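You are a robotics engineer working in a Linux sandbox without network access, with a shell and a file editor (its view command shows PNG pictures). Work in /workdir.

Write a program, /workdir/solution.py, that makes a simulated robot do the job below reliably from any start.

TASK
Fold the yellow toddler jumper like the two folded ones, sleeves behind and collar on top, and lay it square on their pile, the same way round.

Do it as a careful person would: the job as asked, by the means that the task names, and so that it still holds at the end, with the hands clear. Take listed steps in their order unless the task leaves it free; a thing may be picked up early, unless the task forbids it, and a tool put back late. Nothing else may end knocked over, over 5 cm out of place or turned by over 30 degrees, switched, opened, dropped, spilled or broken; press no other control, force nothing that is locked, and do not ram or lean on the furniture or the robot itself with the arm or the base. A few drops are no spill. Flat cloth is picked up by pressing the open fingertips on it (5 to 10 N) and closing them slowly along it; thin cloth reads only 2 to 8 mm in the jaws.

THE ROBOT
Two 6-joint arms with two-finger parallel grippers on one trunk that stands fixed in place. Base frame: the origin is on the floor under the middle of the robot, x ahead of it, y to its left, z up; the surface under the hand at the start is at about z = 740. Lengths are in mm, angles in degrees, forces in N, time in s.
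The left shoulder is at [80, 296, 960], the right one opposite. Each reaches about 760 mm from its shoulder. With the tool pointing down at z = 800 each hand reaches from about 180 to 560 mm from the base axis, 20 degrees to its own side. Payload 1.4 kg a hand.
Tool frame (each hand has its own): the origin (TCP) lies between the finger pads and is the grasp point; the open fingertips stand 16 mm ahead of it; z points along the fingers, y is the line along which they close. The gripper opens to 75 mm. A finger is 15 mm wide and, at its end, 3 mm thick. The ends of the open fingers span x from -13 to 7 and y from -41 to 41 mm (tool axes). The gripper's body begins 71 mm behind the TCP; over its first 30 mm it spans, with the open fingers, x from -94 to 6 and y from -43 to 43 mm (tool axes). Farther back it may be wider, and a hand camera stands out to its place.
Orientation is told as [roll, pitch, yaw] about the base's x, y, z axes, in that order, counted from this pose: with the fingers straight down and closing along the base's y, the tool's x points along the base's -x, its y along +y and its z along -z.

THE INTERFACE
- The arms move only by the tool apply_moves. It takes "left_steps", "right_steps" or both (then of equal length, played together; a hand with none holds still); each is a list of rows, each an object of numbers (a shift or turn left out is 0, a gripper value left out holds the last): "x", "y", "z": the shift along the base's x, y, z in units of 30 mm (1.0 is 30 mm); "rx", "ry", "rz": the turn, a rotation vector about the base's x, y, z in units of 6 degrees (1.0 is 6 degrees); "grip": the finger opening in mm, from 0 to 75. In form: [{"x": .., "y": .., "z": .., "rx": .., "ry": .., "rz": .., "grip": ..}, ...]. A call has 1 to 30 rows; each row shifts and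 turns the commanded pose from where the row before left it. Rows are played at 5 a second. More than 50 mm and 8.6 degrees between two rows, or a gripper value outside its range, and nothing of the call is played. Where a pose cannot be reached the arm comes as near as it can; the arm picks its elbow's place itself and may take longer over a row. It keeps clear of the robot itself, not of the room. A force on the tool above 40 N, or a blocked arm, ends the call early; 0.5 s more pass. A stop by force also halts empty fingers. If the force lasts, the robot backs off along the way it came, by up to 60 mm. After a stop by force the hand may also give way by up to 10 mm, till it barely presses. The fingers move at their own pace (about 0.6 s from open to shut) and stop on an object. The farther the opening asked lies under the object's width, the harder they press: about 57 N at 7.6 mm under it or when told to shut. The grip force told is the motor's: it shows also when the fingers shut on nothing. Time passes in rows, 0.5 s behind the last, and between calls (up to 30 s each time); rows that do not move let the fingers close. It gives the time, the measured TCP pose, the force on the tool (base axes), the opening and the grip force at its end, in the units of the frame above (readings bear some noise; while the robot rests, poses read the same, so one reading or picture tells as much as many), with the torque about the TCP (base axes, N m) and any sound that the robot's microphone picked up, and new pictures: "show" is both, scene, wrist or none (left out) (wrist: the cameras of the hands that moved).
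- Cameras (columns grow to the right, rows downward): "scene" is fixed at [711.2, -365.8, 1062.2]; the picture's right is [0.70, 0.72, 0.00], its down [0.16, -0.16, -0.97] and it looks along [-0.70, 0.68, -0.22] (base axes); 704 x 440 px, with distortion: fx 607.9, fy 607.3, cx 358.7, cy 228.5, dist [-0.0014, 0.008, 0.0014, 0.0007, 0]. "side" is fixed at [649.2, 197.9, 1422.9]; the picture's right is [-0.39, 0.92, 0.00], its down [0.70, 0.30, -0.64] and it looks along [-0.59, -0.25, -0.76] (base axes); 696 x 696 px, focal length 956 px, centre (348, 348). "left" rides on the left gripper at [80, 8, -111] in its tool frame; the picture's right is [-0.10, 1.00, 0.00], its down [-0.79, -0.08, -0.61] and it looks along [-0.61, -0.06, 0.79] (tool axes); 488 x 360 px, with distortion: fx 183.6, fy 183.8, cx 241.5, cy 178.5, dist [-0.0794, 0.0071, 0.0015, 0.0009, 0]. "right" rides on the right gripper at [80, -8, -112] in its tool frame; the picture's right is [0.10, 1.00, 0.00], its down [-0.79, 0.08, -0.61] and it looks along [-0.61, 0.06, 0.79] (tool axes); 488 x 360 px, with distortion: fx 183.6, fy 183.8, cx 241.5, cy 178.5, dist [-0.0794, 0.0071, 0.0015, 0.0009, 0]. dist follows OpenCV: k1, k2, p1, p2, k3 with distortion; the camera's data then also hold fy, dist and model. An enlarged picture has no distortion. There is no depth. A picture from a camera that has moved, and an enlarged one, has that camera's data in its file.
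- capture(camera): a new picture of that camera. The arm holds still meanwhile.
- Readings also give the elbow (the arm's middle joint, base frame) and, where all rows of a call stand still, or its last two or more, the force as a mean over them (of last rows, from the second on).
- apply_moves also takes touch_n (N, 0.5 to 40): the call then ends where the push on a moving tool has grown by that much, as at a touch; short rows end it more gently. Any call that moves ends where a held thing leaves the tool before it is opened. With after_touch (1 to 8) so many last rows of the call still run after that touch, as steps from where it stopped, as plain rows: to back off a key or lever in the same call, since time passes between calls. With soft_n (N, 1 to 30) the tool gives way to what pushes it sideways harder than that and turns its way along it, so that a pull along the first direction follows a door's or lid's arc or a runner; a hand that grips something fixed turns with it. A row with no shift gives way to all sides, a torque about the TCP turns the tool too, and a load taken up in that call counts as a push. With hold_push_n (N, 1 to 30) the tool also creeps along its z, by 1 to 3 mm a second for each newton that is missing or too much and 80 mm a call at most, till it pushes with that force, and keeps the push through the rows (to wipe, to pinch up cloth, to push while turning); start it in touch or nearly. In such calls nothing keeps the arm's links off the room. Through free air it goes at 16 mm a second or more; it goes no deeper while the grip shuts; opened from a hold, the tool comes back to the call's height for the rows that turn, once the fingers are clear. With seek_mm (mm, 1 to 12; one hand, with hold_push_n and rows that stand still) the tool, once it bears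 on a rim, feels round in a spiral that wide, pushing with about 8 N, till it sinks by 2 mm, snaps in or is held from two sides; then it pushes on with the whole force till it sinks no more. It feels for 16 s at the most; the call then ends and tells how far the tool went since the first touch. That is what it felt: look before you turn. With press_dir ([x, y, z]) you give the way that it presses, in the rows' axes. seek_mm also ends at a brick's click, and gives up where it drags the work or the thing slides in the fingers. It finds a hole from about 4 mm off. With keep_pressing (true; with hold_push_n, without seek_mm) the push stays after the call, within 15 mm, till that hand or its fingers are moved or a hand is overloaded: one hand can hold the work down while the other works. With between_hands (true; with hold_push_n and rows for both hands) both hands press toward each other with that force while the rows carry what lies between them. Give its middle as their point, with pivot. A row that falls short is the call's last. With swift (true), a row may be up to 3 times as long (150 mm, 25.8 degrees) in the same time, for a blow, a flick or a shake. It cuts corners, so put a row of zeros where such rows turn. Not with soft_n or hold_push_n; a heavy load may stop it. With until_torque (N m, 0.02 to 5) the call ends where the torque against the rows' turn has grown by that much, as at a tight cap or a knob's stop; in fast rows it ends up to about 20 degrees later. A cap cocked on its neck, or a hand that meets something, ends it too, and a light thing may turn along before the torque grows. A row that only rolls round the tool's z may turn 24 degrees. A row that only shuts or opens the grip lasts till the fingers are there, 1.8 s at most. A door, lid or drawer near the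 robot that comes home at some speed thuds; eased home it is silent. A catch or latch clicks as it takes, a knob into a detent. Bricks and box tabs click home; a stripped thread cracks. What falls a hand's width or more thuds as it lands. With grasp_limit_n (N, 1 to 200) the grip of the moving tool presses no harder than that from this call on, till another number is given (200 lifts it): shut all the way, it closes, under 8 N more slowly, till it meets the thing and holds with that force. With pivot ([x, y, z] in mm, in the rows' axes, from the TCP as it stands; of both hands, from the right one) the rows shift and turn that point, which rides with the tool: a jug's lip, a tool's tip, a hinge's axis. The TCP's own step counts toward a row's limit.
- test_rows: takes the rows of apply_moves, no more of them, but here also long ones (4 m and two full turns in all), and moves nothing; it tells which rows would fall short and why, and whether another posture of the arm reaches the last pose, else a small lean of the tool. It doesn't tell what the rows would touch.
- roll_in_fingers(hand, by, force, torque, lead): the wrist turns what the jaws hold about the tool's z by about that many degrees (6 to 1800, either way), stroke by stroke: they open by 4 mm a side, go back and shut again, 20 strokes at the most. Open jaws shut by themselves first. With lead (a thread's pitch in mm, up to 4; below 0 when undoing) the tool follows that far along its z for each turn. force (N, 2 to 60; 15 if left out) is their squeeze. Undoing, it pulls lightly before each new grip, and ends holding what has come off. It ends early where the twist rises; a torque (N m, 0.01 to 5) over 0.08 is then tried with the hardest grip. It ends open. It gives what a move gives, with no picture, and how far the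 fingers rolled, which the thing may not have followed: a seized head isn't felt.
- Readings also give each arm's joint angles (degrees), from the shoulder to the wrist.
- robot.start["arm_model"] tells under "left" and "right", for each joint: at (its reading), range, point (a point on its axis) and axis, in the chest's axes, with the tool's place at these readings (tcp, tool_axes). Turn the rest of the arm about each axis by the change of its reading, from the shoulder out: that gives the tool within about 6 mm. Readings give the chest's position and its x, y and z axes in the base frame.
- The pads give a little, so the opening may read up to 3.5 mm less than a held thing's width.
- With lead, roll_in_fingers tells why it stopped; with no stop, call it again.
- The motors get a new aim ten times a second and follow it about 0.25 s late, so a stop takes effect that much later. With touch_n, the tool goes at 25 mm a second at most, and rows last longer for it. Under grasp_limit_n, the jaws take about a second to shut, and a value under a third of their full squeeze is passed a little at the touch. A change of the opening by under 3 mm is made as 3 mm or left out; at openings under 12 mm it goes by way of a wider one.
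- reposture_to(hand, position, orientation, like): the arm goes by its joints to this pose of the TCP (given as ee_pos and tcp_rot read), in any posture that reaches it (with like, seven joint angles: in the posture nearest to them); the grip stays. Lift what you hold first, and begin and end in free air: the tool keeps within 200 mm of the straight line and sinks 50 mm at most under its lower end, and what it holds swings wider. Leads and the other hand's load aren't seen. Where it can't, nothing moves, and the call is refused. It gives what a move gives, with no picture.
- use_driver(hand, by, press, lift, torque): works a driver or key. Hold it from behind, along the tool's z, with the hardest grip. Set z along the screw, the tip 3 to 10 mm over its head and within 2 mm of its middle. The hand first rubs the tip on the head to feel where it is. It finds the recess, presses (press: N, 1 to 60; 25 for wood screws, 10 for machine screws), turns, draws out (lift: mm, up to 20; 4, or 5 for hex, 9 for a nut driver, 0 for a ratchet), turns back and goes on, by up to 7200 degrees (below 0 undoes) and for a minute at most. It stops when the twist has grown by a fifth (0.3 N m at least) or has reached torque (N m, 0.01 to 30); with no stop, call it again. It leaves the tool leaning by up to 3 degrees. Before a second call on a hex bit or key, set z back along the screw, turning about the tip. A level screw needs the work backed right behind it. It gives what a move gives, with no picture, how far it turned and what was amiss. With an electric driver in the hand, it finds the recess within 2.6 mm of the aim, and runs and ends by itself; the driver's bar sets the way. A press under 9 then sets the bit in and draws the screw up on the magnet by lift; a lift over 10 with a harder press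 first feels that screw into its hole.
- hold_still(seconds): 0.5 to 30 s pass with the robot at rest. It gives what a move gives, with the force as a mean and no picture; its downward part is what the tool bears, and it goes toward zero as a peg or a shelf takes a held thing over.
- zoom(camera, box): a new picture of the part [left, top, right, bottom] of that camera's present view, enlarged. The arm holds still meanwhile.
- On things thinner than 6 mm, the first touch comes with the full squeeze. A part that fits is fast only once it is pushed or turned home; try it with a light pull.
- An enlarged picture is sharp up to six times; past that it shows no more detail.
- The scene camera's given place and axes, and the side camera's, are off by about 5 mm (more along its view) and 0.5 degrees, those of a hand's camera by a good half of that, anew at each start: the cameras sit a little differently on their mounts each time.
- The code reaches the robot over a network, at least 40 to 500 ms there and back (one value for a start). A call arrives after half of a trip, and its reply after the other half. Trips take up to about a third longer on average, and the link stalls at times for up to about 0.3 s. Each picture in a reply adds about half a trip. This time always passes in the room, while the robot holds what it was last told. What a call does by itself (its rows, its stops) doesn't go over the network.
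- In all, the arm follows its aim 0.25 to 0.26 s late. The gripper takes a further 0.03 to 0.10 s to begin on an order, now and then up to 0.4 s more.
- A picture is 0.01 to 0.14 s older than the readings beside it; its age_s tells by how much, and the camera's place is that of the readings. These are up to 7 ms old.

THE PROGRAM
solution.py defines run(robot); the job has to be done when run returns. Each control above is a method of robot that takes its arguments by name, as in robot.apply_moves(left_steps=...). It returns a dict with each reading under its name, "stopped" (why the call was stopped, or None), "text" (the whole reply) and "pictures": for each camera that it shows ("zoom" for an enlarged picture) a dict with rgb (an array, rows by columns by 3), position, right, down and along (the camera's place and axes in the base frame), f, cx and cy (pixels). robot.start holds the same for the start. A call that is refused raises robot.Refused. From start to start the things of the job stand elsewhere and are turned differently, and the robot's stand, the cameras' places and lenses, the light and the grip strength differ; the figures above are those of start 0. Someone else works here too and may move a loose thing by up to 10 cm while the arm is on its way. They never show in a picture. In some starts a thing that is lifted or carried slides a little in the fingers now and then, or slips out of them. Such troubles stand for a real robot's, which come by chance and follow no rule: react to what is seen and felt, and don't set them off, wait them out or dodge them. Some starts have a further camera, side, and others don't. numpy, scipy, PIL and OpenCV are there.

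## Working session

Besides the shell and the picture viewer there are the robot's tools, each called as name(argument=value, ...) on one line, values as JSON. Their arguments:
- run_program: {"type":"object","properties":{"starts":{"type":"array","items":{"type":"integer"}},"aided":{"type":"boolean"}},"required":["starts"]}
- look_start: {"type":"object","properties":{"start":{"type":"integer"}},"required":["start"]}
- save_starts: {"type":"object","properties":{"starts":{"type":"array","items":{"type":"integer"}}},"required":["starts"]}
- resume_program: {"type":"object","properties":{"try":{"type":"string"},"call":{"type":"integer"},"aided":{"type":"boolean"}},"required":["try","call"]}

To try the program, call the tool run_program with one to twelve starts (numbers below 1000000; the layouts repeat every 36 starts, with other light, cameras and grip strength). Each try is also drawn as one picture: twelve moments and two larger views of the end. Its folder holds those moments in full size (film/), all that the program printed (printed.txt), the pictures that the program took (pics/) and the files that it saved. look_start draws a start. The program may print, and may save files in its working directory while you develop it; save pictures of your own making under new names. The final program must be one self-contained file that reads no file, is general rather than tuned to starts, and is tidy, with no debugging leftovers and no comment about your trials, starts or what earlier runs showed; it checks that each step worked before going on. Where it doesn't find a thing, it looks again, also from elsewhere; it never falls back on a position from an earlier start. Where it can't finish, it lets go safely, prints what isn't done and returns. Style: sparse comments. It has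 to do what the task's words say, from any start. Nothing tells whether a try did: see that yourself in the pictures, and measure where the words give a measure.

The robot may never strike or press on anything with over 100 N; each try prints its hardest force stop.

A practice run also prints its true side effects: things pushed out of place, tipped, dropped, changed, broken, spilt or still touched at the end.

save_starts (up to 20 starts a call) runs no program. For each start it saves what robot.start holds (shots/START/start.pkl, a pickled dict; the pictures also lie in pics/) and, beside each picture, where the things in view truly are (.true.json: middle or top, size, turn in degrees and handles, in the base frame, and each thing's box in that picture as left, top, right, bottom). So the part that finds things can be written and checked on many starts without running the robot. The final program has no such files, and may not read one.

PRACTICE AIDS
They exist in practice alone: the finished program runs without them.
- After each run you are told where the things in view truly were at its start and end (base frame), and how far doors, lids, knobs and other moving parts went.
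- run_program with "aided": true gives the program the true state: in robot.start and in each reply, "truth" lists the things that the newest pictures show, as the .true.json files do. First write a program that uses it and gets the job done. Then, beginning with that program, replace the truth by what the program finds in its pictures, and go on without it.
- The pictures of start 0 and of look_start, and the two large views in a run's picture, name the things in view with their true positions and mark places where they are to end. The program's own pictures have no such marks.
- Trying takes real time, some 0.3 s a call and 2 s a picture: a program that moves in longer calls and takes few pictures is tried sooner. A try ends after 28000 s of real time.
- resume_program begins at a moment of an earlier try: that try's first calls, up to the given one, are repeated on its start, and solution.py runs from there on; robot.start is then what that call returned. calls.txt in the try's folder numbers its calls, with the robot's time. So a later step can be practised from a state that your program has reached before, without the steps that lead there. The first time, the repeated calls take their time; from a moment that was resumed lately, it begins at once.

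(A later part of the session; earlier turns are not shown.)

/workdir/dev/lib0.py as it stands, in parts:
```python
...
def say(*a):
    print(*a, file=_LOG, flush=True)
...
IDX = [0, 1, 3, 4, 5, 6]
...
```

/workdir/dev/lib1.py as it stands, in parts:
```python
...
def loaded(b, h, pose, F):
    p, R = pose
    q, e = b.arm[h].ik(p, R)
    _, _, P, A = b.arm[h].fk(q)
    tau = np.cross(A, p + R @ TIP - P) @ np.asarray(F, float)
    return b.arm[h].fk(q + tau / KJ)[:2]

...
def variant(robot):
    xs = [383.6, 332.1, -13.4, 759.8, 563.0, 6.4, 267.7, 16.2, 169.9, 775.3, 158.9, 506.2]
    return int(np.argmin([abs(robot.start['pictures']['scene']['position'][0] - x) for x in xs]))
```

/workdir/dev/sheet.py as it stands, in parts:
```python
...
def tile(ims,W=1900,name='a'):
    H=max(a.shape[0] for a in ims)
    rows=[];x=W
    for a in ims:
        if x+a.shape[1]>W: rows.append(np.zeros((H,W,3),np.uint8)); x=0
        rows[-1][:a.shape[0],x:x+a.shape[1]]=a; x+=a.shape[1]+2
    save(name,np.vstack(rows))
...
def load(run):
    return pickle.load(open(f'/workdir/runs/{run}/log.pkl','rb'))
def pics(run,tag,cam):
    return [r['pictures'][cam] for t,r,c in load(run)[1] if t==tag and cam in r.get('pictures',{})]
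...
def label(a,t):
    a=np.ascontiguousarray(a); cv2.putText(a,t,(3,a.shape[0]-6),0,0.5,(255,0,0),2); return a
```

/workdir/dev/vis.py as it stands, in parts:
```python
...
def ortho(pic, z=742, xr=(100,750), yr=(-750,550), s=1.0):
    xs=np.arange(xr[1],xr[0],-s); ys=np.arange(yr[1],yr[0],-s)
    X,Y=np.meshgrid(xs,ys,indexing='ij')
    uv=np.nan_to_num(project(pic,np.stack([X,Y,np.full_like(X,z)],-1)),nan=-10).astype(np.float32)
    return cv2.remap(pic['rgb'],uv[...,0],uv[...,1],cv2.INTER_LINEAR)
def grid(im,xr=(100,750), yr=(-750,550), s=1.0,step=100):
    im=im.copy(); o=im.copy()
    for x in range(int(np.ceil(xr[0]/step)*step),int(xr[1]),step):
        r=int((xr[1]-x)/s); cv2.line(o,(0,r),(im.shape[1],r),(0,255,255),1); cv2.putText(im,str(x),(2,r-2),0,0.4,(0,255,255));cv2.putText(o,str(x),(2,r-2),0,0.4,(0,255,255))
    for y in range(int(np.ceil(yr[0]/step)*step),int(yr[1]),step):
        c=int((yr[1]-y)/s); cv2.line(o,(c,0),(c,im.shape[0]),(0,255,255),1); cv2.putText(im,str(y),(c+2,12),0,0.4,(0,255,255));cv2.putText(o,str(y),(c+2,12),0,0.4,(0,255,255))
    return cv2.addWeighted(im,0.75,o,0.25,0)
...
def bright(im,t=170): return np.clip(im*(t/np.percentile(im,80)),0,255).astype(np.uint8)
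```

run_program(starts=[8,44,80,116,152,188,224,260,296,332,368,404], aided=true)

```text
start 8: the program ran to its end; ended at 48 s after 24 calls; force stops 0; side effects: none; picture: runs/009_start8/film.png
truly, at the start (base frame, mm): yellow toddler jumper middle [413.0, 0.0, 742.0], its own corners (two of the hem, then the upper outer ends) [[312.0, 353.0, 746.0], [312.0, -353.0, 746.0], [555.0, -165.0, 741.0], [555.0, 164.0, 741.0]], the middle of its top edge [596.0, 0.0, 742.0], 100% lying open; folded toddler jumper middle [352.0, -504.0, 778.0], turned -89.0 degrees; folded toddler jumper middle [346.0, -497.0, 753.0], turned -91.0 degrees
truly, at the end (base frame, mm): yellow toddler jumper middle [379.0, 2.0, 748.0], its own corners (two of the hem, then the upper outer ends) [[558.0, 94.0, 742.0], [565.0, -87.0, 744.0], [271.0, -127.0, 751.0], [270.0, 125.0, 757.0]], the middle of its top edge [284.0, -1.0, 757.0], 57% lying open; folded toddler jumper middle [352.0, -504.0, 778.0], turned -89.0 degrees; folded toddler jumper middle [346.0, -497.0, 753.0], turned -91.0 degrees
variant 0 92 0 0
#19 lay left hand out of reach, approached as far as the arm can: row 24 (row 24: the arm would meet the other arm; short by 14.0 mm and 2.0 degrees)

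start 44: the program ran to its end; ended at 42 s after 24 calls; force stops 0; side effects: none; picture: runs/009_start44/film.png
truly, at the start (base frame, mm): yellow toddler jumper middle [413.0, 0.0, 742.0], its own corners (two of the hem, then the upper outer ends) [[312.0, 353.0, 746.0], [312.0, -353.0, 746.0], [555.0, -164.0, 741.0], [555.0, 164.0, 741.0]], the middle of its top edge [596.0, 0.0, 742.0], 100% lying open; folded toddler jumper middle [352.0, -504.0, 778.0], turned -89.0 degrees; folded toddler jumper middle [346.0, -496.0, 753.0], turned -91.0 degrees
truly, at the end (base frame, mm): yellow toddler jumper middle [377.0, 7.0, 747.0], its own corners (two of the hem, then the upper outer ends) [[532.0, 140.0, 744.0], [542.0, -125.0, 745.0], [253.0, -124.0, 748.0], [243.0, 144.0, 757.0]], the middle of its top edge [285.0, 2.0, 746.0], 68% lying open; folded toddler jumper middle [352.0, -504.0, 778.0], turned -89.0 degrees; folded toddler jumper middle [346.0, -496.0, 753.0], turned -91.0 degrees
variant 1 125 0 0

start 80: the program ran to its end; ended at 60 s after 24 calls; force stops 0; side effects: none; picture: runs/009_start80/film.png
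truly, at the start (base frame, mm): yellow toddler jumper middle [413.0, 0.0, 742.0], its own corners (two of the hem, then the upper outer ends) [[312.0, 353.0, 746.0], [312.0, -353.0, 746.0], [555.0, -165.0, 741.0], [555.0, 164.0, 741.0]], the middle of its top edge [596.0, 0.0, 742.0], 100% lying open; folded toddler jumper middle [352.0, -504.0, 778.0], turned -89.0 degrees; folded toddler jumper middle [346.0, -497.0, 753.0], turned -91.0 degrees
truly, at the end (base frame, mm): yellow toddler jumper middle [391.0, 11.0, 749.0], its own corners (two of the hem, then the upper outer ends) [[536.0, 143.0, 748.0], [533.0, -99.0, 744.0], [279.0, -127.0, 745.0], [270.0, 154.0, 762.0]], the middle of its top edge [234.0, -1.0, 762.0], 70% lying open; folded toddler jumper middle [352.0, -504.0, 778.0], turned -89.0 degrees; folded toddler jumper middle [346.0, -497.0, 753.0], turned -91.0 degrees
variant 2 92 45 60

start 116: the program ran to its end; ended at 57 s after 24 calls; force stops 0; side effects: none; picture: runs/009_start116/film.png
truly, at the start (base frame, mm): yellow toddler jumper middle [413.0, 0.0, 742.0], its own corners (two of the hem, then the upper outer ends) [[312.0, 353.0, 746.0], [312.0, -353.0, 746.0], [555.0, -164.0, 741.0], [555.0, 164.0, 741.0]], the middle of its top edge [596.0, 0.0, 742.0], 100% lying open; folded toddler jumper middle [352.0, -504.0, 778.0], turned -89.0 degrees; folded toddler jumper middle [346.0, -496.0, 753.0], turned -91.0 degrees
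truly, at the end (base frame, mm): yellow toddler jumper middle [376.0, -1.0, 747.0], its own corners (two of the hem, then the upper outer ends) [[526.0, 144.0, 748.0], [500.0, -158.0, 742.0], [245.0, -147.0, 772.0], [253.0, 157.0, 770.0]], the middle of its top edge [280.0, -2.0, 746.0], 72% lying open; folded toddler jumper middle [352.0, -504.0, 778.0], turned -89.0 degrees; folded toddler jumper middle [346.0, -496.0, 753.0], turned -91.0 degrees
variant 3 125 45 60

start 152: the program ran to its end; ended at 60 s after 24 calls; force stops 0; side effects: none; picture: runs/009_start152/film.png
truly, at the start (base frame, mm): yellow toddler jumper middle [413.0, 0.0, 742.0], its own corners (two of the hem, then the upper outer ends) [[312.0, 353.0, 746.0], [312.0, -353.0, 746.0], [555.0, -165.0, 741.0], [555.0, 164.0, 741.0]], the middle of its top edge [596.0, 0.0, 742.0], 100% lying open; folded toddler jumper middle [352.0, -504.0, 778.0], turned -89.0 degrees; folded toddler jumper middle [346.0, -497.0, 753.0], turned -91.0 degrees
truly, at the end (base frame, mm): yellow toddler jumper middle [392.0, 3.0, 747.0], its own corners (two of the hem, then the upper outer ends) [[548.0, 138.0, 754.0], [543.0, -167.0, 742.0], [279.0, -109.0, 758.0], [258.0, 130.0, 741.0]], the middle of its top edge [200.0, -1.0, 743.0], 71% lying open; folded toddler jumper middle [352.0, -504.0, 778.0], turned -89.0 degrees; folded toddler jumper middle [346.0, -497.0, 753.0], turned -91.0 degrees
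variant 4 92 65 70

start 188: the program ran to its end; ended at 56 s after 24 calls; force stops 0; side effects: none; picture: runs/009_start188/film.png
truly, at the start (base frame, mm): yellow toddler jumper middle [413.0, 0.0, 742.0], its own corners (two of the hem, then the upper outer ends) [[312.0, 353.0, 746.0], [312.0, -353.0, 746.0], [555.0, -165.0, 741.0], [555.0, 164.0, 741.0]], the middle of its top edge [596.0, 0.0, 742.0], 100% lying open; folded toddler jumper middle [352.0, -504.0, 778.0], turned -89.0 degrees; folded toddler jumper middle [346.0, -497.0, 753.0], turned -91.0 degrees
truly, at the end (base frame, mm): yellow toddler jumper middle [382.0, 2.0, 746.0], its own corners (two of the hem, then the upper outer ends) [[507.0, 147.0, 746.0], [509.0, -137.0, 745.0], [252.0, -149.0, 758.0], [248.0, 157.0, 752.0]], the middle of its top edge [200.0, 3.0, 742.0], 82% lying open; folded toddler jumper middle [352.0, -504.0, 778.0], turned -89.0 degrees; folded toddler jumper middle [346.0, -497.0, 753.0], turned -91.0 degrees
variant 5 125 65 70

start 224: the program ran to its end; ended at 28 s after 12 calls; force stops 0; side effects: none; picture: runs/009_start224/film.png
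truly, at the start (base frame, mm): yellow toddler jumper middle [413.0, 0.0, 742.0], its own corners (two of the hem, then the upper outer ends) [[312.0, 353.0, 746.0], [312.0, -353.0, 746.0], [555.0, -165.0, 741.0], [555.0, 164.0, 741.0]], the middle of its top edge [596.0, 0.0, 742.0], 100% lying open; folded toddler jumper middle [352.0, -504.0, 778.0], turned -89.0 degrees; folded toddler jumper middle [346.0, -497.0, 753.0], turned -91.0 degrees
truly, at the end (base frame, mm): yellow toddler jumper middle [386.0, 0.0, 748.0], its own corners (two of the hem, then the upper outer ends) [[547.0, 132.0, 742.0], [539.0, -127.0, 745.0], [274.0, -125.0, 748.0], [269.0, 116.0, 755.0]], the middle of its top edge [281.0, -8.0, 748.0], 67% lying open; folded toddler jumper middle [352.0, -504.0, 778.0], turned -89.0 degrees; folded toddler jumper middle [346.0, -497.0, 753.0], turned -91.0 degrees
variant 6 125 0 60

start 260: the program ran to its end; ended at 25 s after 12 calls; force stops 0; side effects: none; picture: runs/009_start260/film.png
truly, at the start (base frame, mm): yellow toddler jumper middle [413.0, 0.0, 742.0], its own corners (two of the hem, then the upper outer ends) [[312.0, 353.0, 746.0], [312.0, -353.0, 746.0], [555.0, -165.0, 741.0], [555.0, 164.0, 741.0]], the middle of its top edge [596.0, 0.0, 742.0], 100% lying open; folded toddler jumper middle [352.0, -504.0, 778.0], turned -89.0 degrees; folded toddler jumper middle [346.0, -497.0, 753.0], turned -91.0 degrees
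truly, at the end (base frame, mm): yellow toddler jumper middle [400.0, 3.0, 747.0], its own corners (two of the hem, then the upper outer ends) [[572.0, 90.0, 744.0], [586.0, -99.0, 744.0], [297.0, -120.0, 754.0], [291.0, 124.0, 762.0]], the middle of its top edge [233.0, -12.0, 756.0], 65% lying open; folded toddler jumper middle [352.0, -504.0, 778.0], turned -89.0 degrees; folded toddler jumper middle [346.0, -497.0, 753.0], turned -91.0 degrees
variant 7 92 0 60

start 296: the program ran to its end; ended at 27 s after 12 calls; force stops 0; side effects: none; picture: runs/009_start296/film.png
truly, at the start (base frame, mm): yellow toddler jumper middle [413.0, 0.0, 742.0], its own corners (two of the hem, then the upper outer ends) [[312.0, 353.0, 746.0], [312.0, -353.0, 746.0], [555.0, -165.0, 741.0], [555.0, 164.0, 741.0]], the middle of its top edge [596.0, 0.0, 742.0], 100% lying open; folded toddler jumper middle [352.0, -504.0, 778.0], turned -89.0 degrees; folded toddler jumper middle [346.0, -497.0, 753.0], turned -91.0 degrees
truly, at the end (base frame, mm): yellow toddler jumper middle [366.0, 1.0, 747.0], its own corners (two of the hem, then the upper outer ends) [[531.0, 123.0, 745.0], [544.0, -121.0, 743.0], [273.0, -113.0, 753.0], [253.0, 137.0, 750.0]], the middle of its top edge [282.0, 1.0, 746.0], 65% lying open; folded toddler jumper middle [352.0, -504.0, 778.0], turned -89.0 degrees; folded toddler jumper middle [346.0, -497.0, 753.0], turned -91.0 degrees
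variant 8 110 0 0

start 332: the program ran to its end; ended at 30 s after 12 calls; force stops 0; side effects: none; picture: runs/009_start332/film.png
truly, at the start (base frame, mm): yellow toddler jumper middle [413.0, 0.0, 742.0], its own corners (two of the hem, then the upper outer ends) [[312.0, 353.0, 746.0], [312.0, -353.0, 746.0], [555.0, -165.0, 741.0], [555.0, 164.0, 741.0]], the middle of its top edge [596.0, 0.0, 742.0], 100% lying open; folded toddler jumper middle [352.0, -504.0, 778.0], turned -89.0 degrees; folded toddler jumper middle [346.0, -497.0, 753.0], turned -91.0 degrees
truly, at the end (base frame, mm): yellow toddler jumper middle [360.0, 6.0, 746.0], its own corners (two of the hem, then the upper outer ends) [[512.0, 151.0, 745.0], [521.0, -138.0, 743.0], [252.0, -135.0, 753.0], [250.0, 138.0, 756.0]], the middle of its top edge [294.0, 0.0, 746.0], 70% lying open; folded toddler jumper middle [352.0, -504.0, 778.0], turned -89.0 degrees; folded toddler jumper middle [346.0, -497.0, 753.0], turned -91.0 degrees
variant 9 140 0 0

start 368: the program ran to its end; ended at 24 s after 12 calls; force stops 0; side effects: none; picture: runs/009_start368/film.png
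truly, at the start (base frame, mm): yellow toddler jumper middle [413.0, 0.0, 742.0], its own corners (two of the hem, then the upper outer ends) [[312.0, 353.0, 746.0], [312.0, -353.0, 746.0], [555.0, -165.0, 741.0], [555.0, 164.0, 741.0]], the middle of its top edge [596.0, 0.0, 742.0], 100% lying open; folded toddler jumper middle [352.0, -504.0, 778.0], turned -89.0 degrees; folded toddler jumper middle [346.0, -497.0, 753.0], turned -91.0 degrees
truly, at the end (base frame, mm): yellow toddler jumper middle [381.0, 11.0, 748.0], its own corners (two of the hem, then the upper outer ends) [[533.0, 124.0, 744.0], [543.0, -133.0, 745.0], [274.0, -136.0, 751.0], [266.0, 150.0, 773.0]], the middle of its top edge [286.0, 8.0, 746.0], 67% lying open; folded toddler jumper middle [352.0, -504.0, 778.0], turned -89.0 degrees; folded toddler jumper middle [346.0, -497.0, 753.0], turned -91.0 degrees
variant 10 110 45 45
#7 lay left hand out of reach, approached as far as the arm can: row 25 (row 25: the arm would meet the robot's body; short by 8.0 mm and 0.0 degrees)
#8 open left hand out of reach, approached as far as the arm can: row 1 (row 1: the arm would meet the robot's body; short by 14.0 mm and 1.0 degrees)

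start 404: the program ran to its end; ended at 23 s after 12 calls; force stops 0; side effects: none; picture: runs/009_start404/film.png
truly, at the start (base frame, mm): yellow toddler jumper middle [413.0, 0.0, 742.0], its own corners (two of the hem, then the upper outer ends) [[312.0, 353.0, 746.0], [312.0, -353.0, 746.0], [555.0, -165.0, 741.0], [555.0, 164.0, 741.0]], the middle of its top edge [596.0, 0.0, 742.0], 100% lying open; folded toddler jumper middle [352.0, -504.0, 778.0], turned -89.0 degrees; folded toddler jumper middle [346.0, -497.0, 753.0], turned -91.0 degrees
truly, at the end (base frame, mm): yellow toddler jumper middle [368.0, -3.0, 746.0], its own corners (two of the hem, then the upper outer ends) [[522.0, 170.0, 742.0], [496.0, -167.0, 742.0], [252.0, -146.0, 767.0], [254.0, 157.0, 767.0]], the middle of its top edge [300.0, 4.0, 746.0], 73% lying open; folded toddler jumper middle [352.0, -504.0, 778.0], turned -89.0 degrees; folded toddler jumper middle [346.0, -497.0, 753.0], turned -91.0 degrees
variant 11 140 45 45
#7 lay left hand out of reach, approached as far as the arm can: row 25 (row 25: the arm would meet the robot's body; short by 6.0 mm and 0.0 degrees)
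#8 open left hand out of reach, approached as far as the arm can: row 1 (row 1: the arm would meet the robot's body; short by 13.0 mm and 1.0 degrees)
```

```bash
cd /workdir/dev; python3 -c "
from sheet import *
ims=[]
for s in [8, 44, 80, 116, 152, 188, 224, 260, 296, 332, 368, 404]:
    run=f'009_start{s}'
    kw=dict(xr=(190,690),yr=(-235,235),s=1.0)
    try: ims.append(label(grid(bright(ortho(pics(run,'look','right')[0],z=745,**kw)),step=50,**kw),run+' '+open(f'../runs/{run}/printed.txt').readline().strip()))
    except Exception as e: print(s,e)
tile(ims)
"
```

```text
(no output)
```

View /workdir/v/a.png

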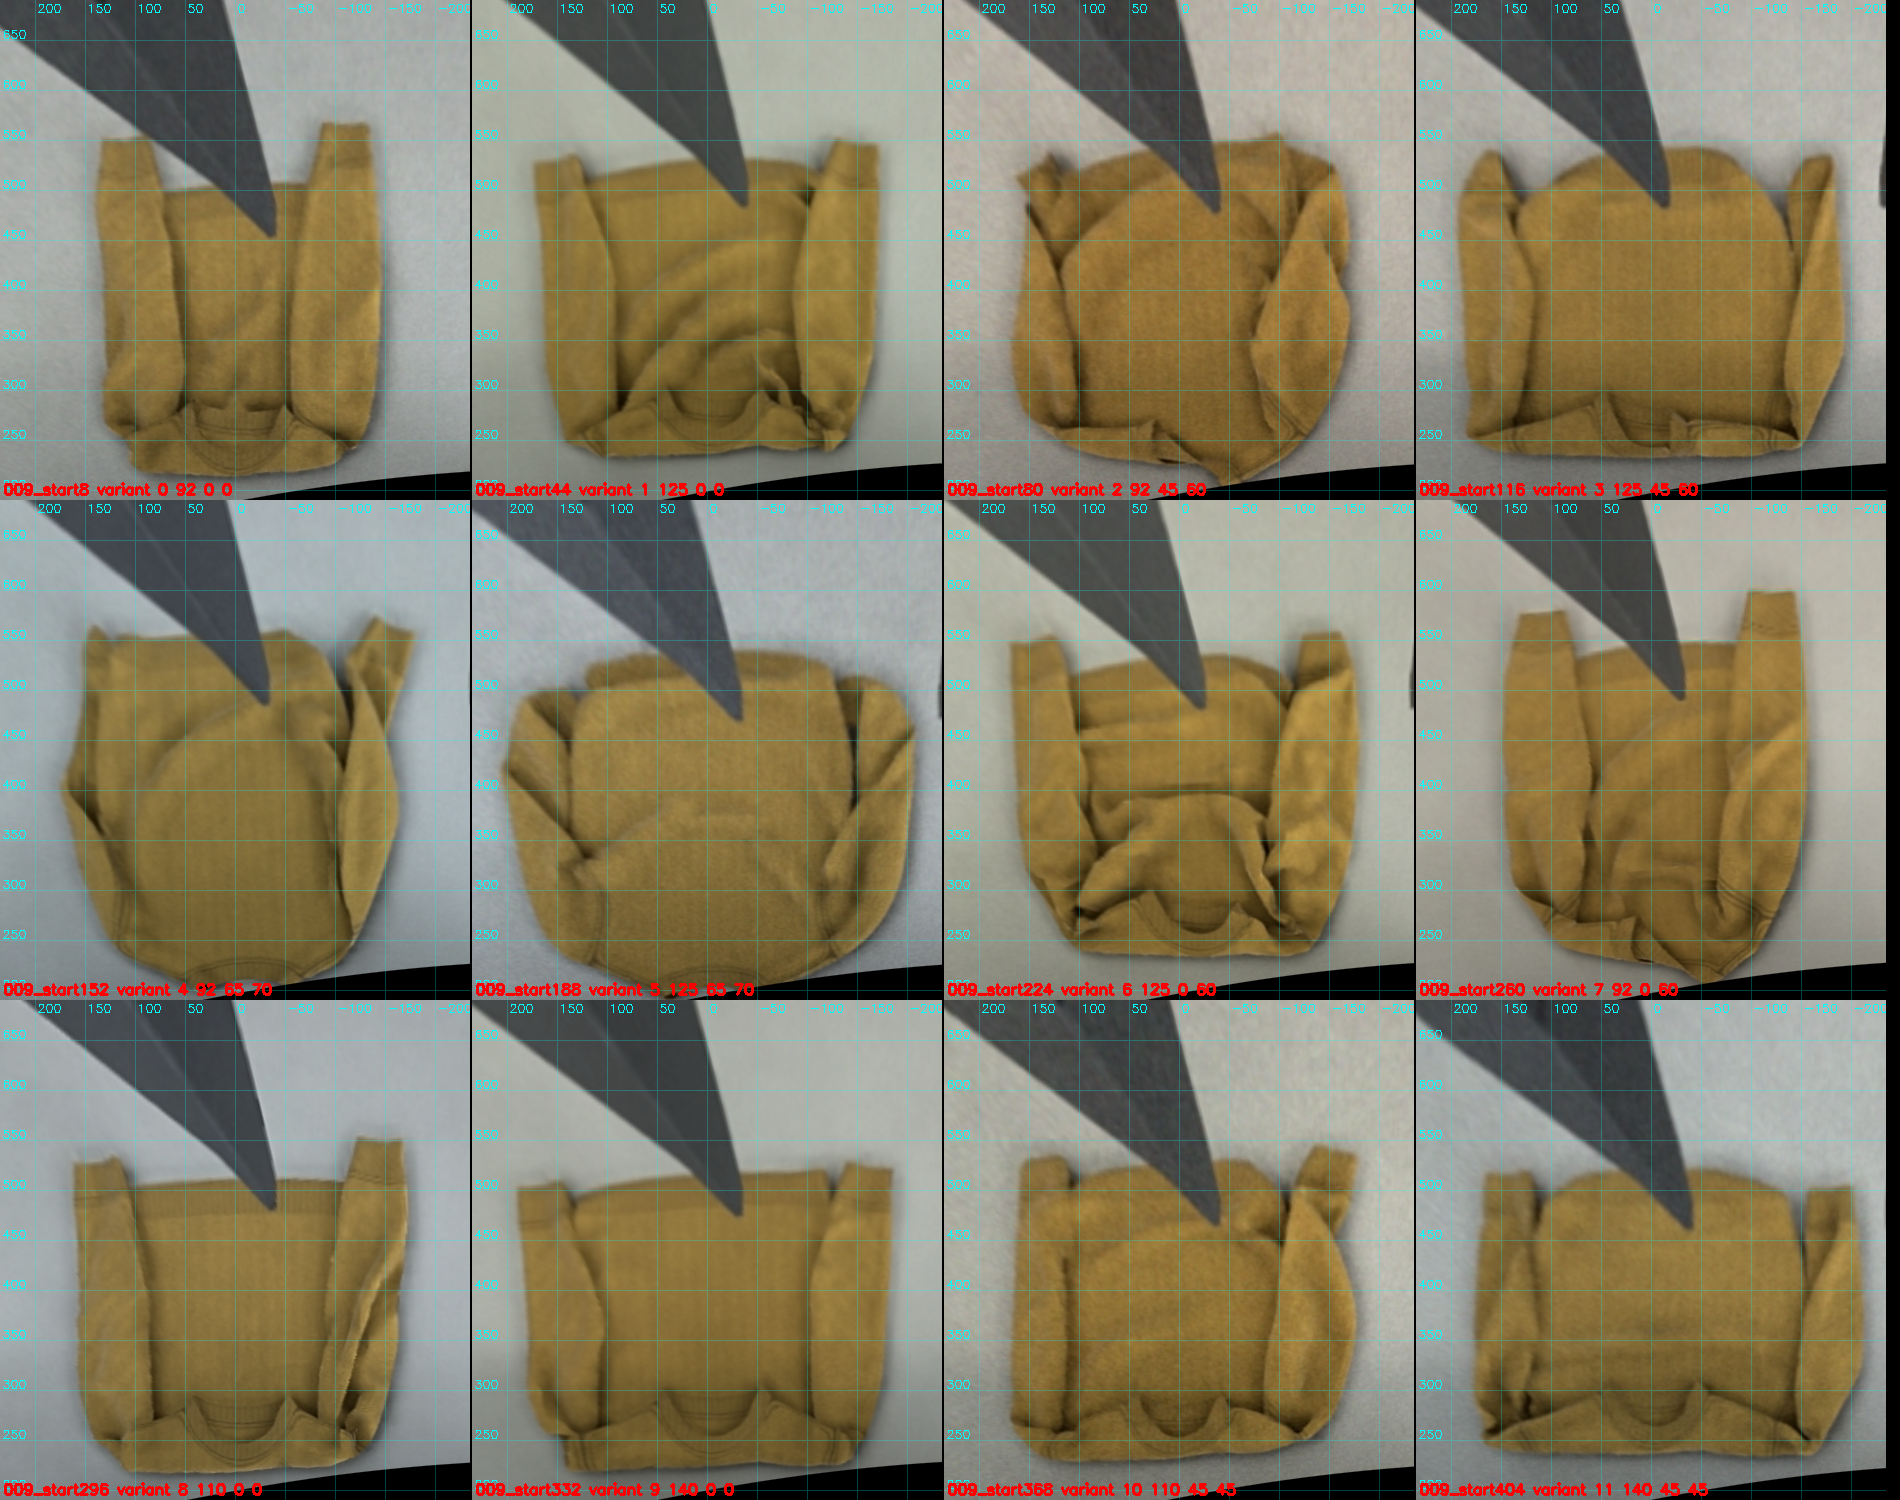

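```bash
cd /workdir/dev
cat > calib_an.py <<'EOF'
from sheet import *
from scipy.optimize import least_squares
from scipy.spatial import cKDTree
from kin import expm, rotvec, Arm, IDX, rpy
def yellowness(rgb):
    a=cv2.GaussianBlur(rgb.astype(np.float32),(0,0),0.7)+4
    return (0.6*a[...,0]+0.4*a[...,1]-a[...,2])/(0.6*a[...,0]+0.4*a[...,1]+a[...,2])
if __name__=='__main__':
    st,log=load('009_start80')
    ims=[]
    for t,r,c in log[:12]:
        p=r['pictures']['right']; y=yellowness(p['rgb'])
        ims.append(np.hstack([p['rgb'],cv2.applyColorMap(np.clip(y*400+60,0,255).astype(np.uint8),cv2.COLORMAP_JET)[:,:,::-1]])[:240])
    tile(ims,1960)
EOF
python3 calib_an.py
```

```text
(no output)
```

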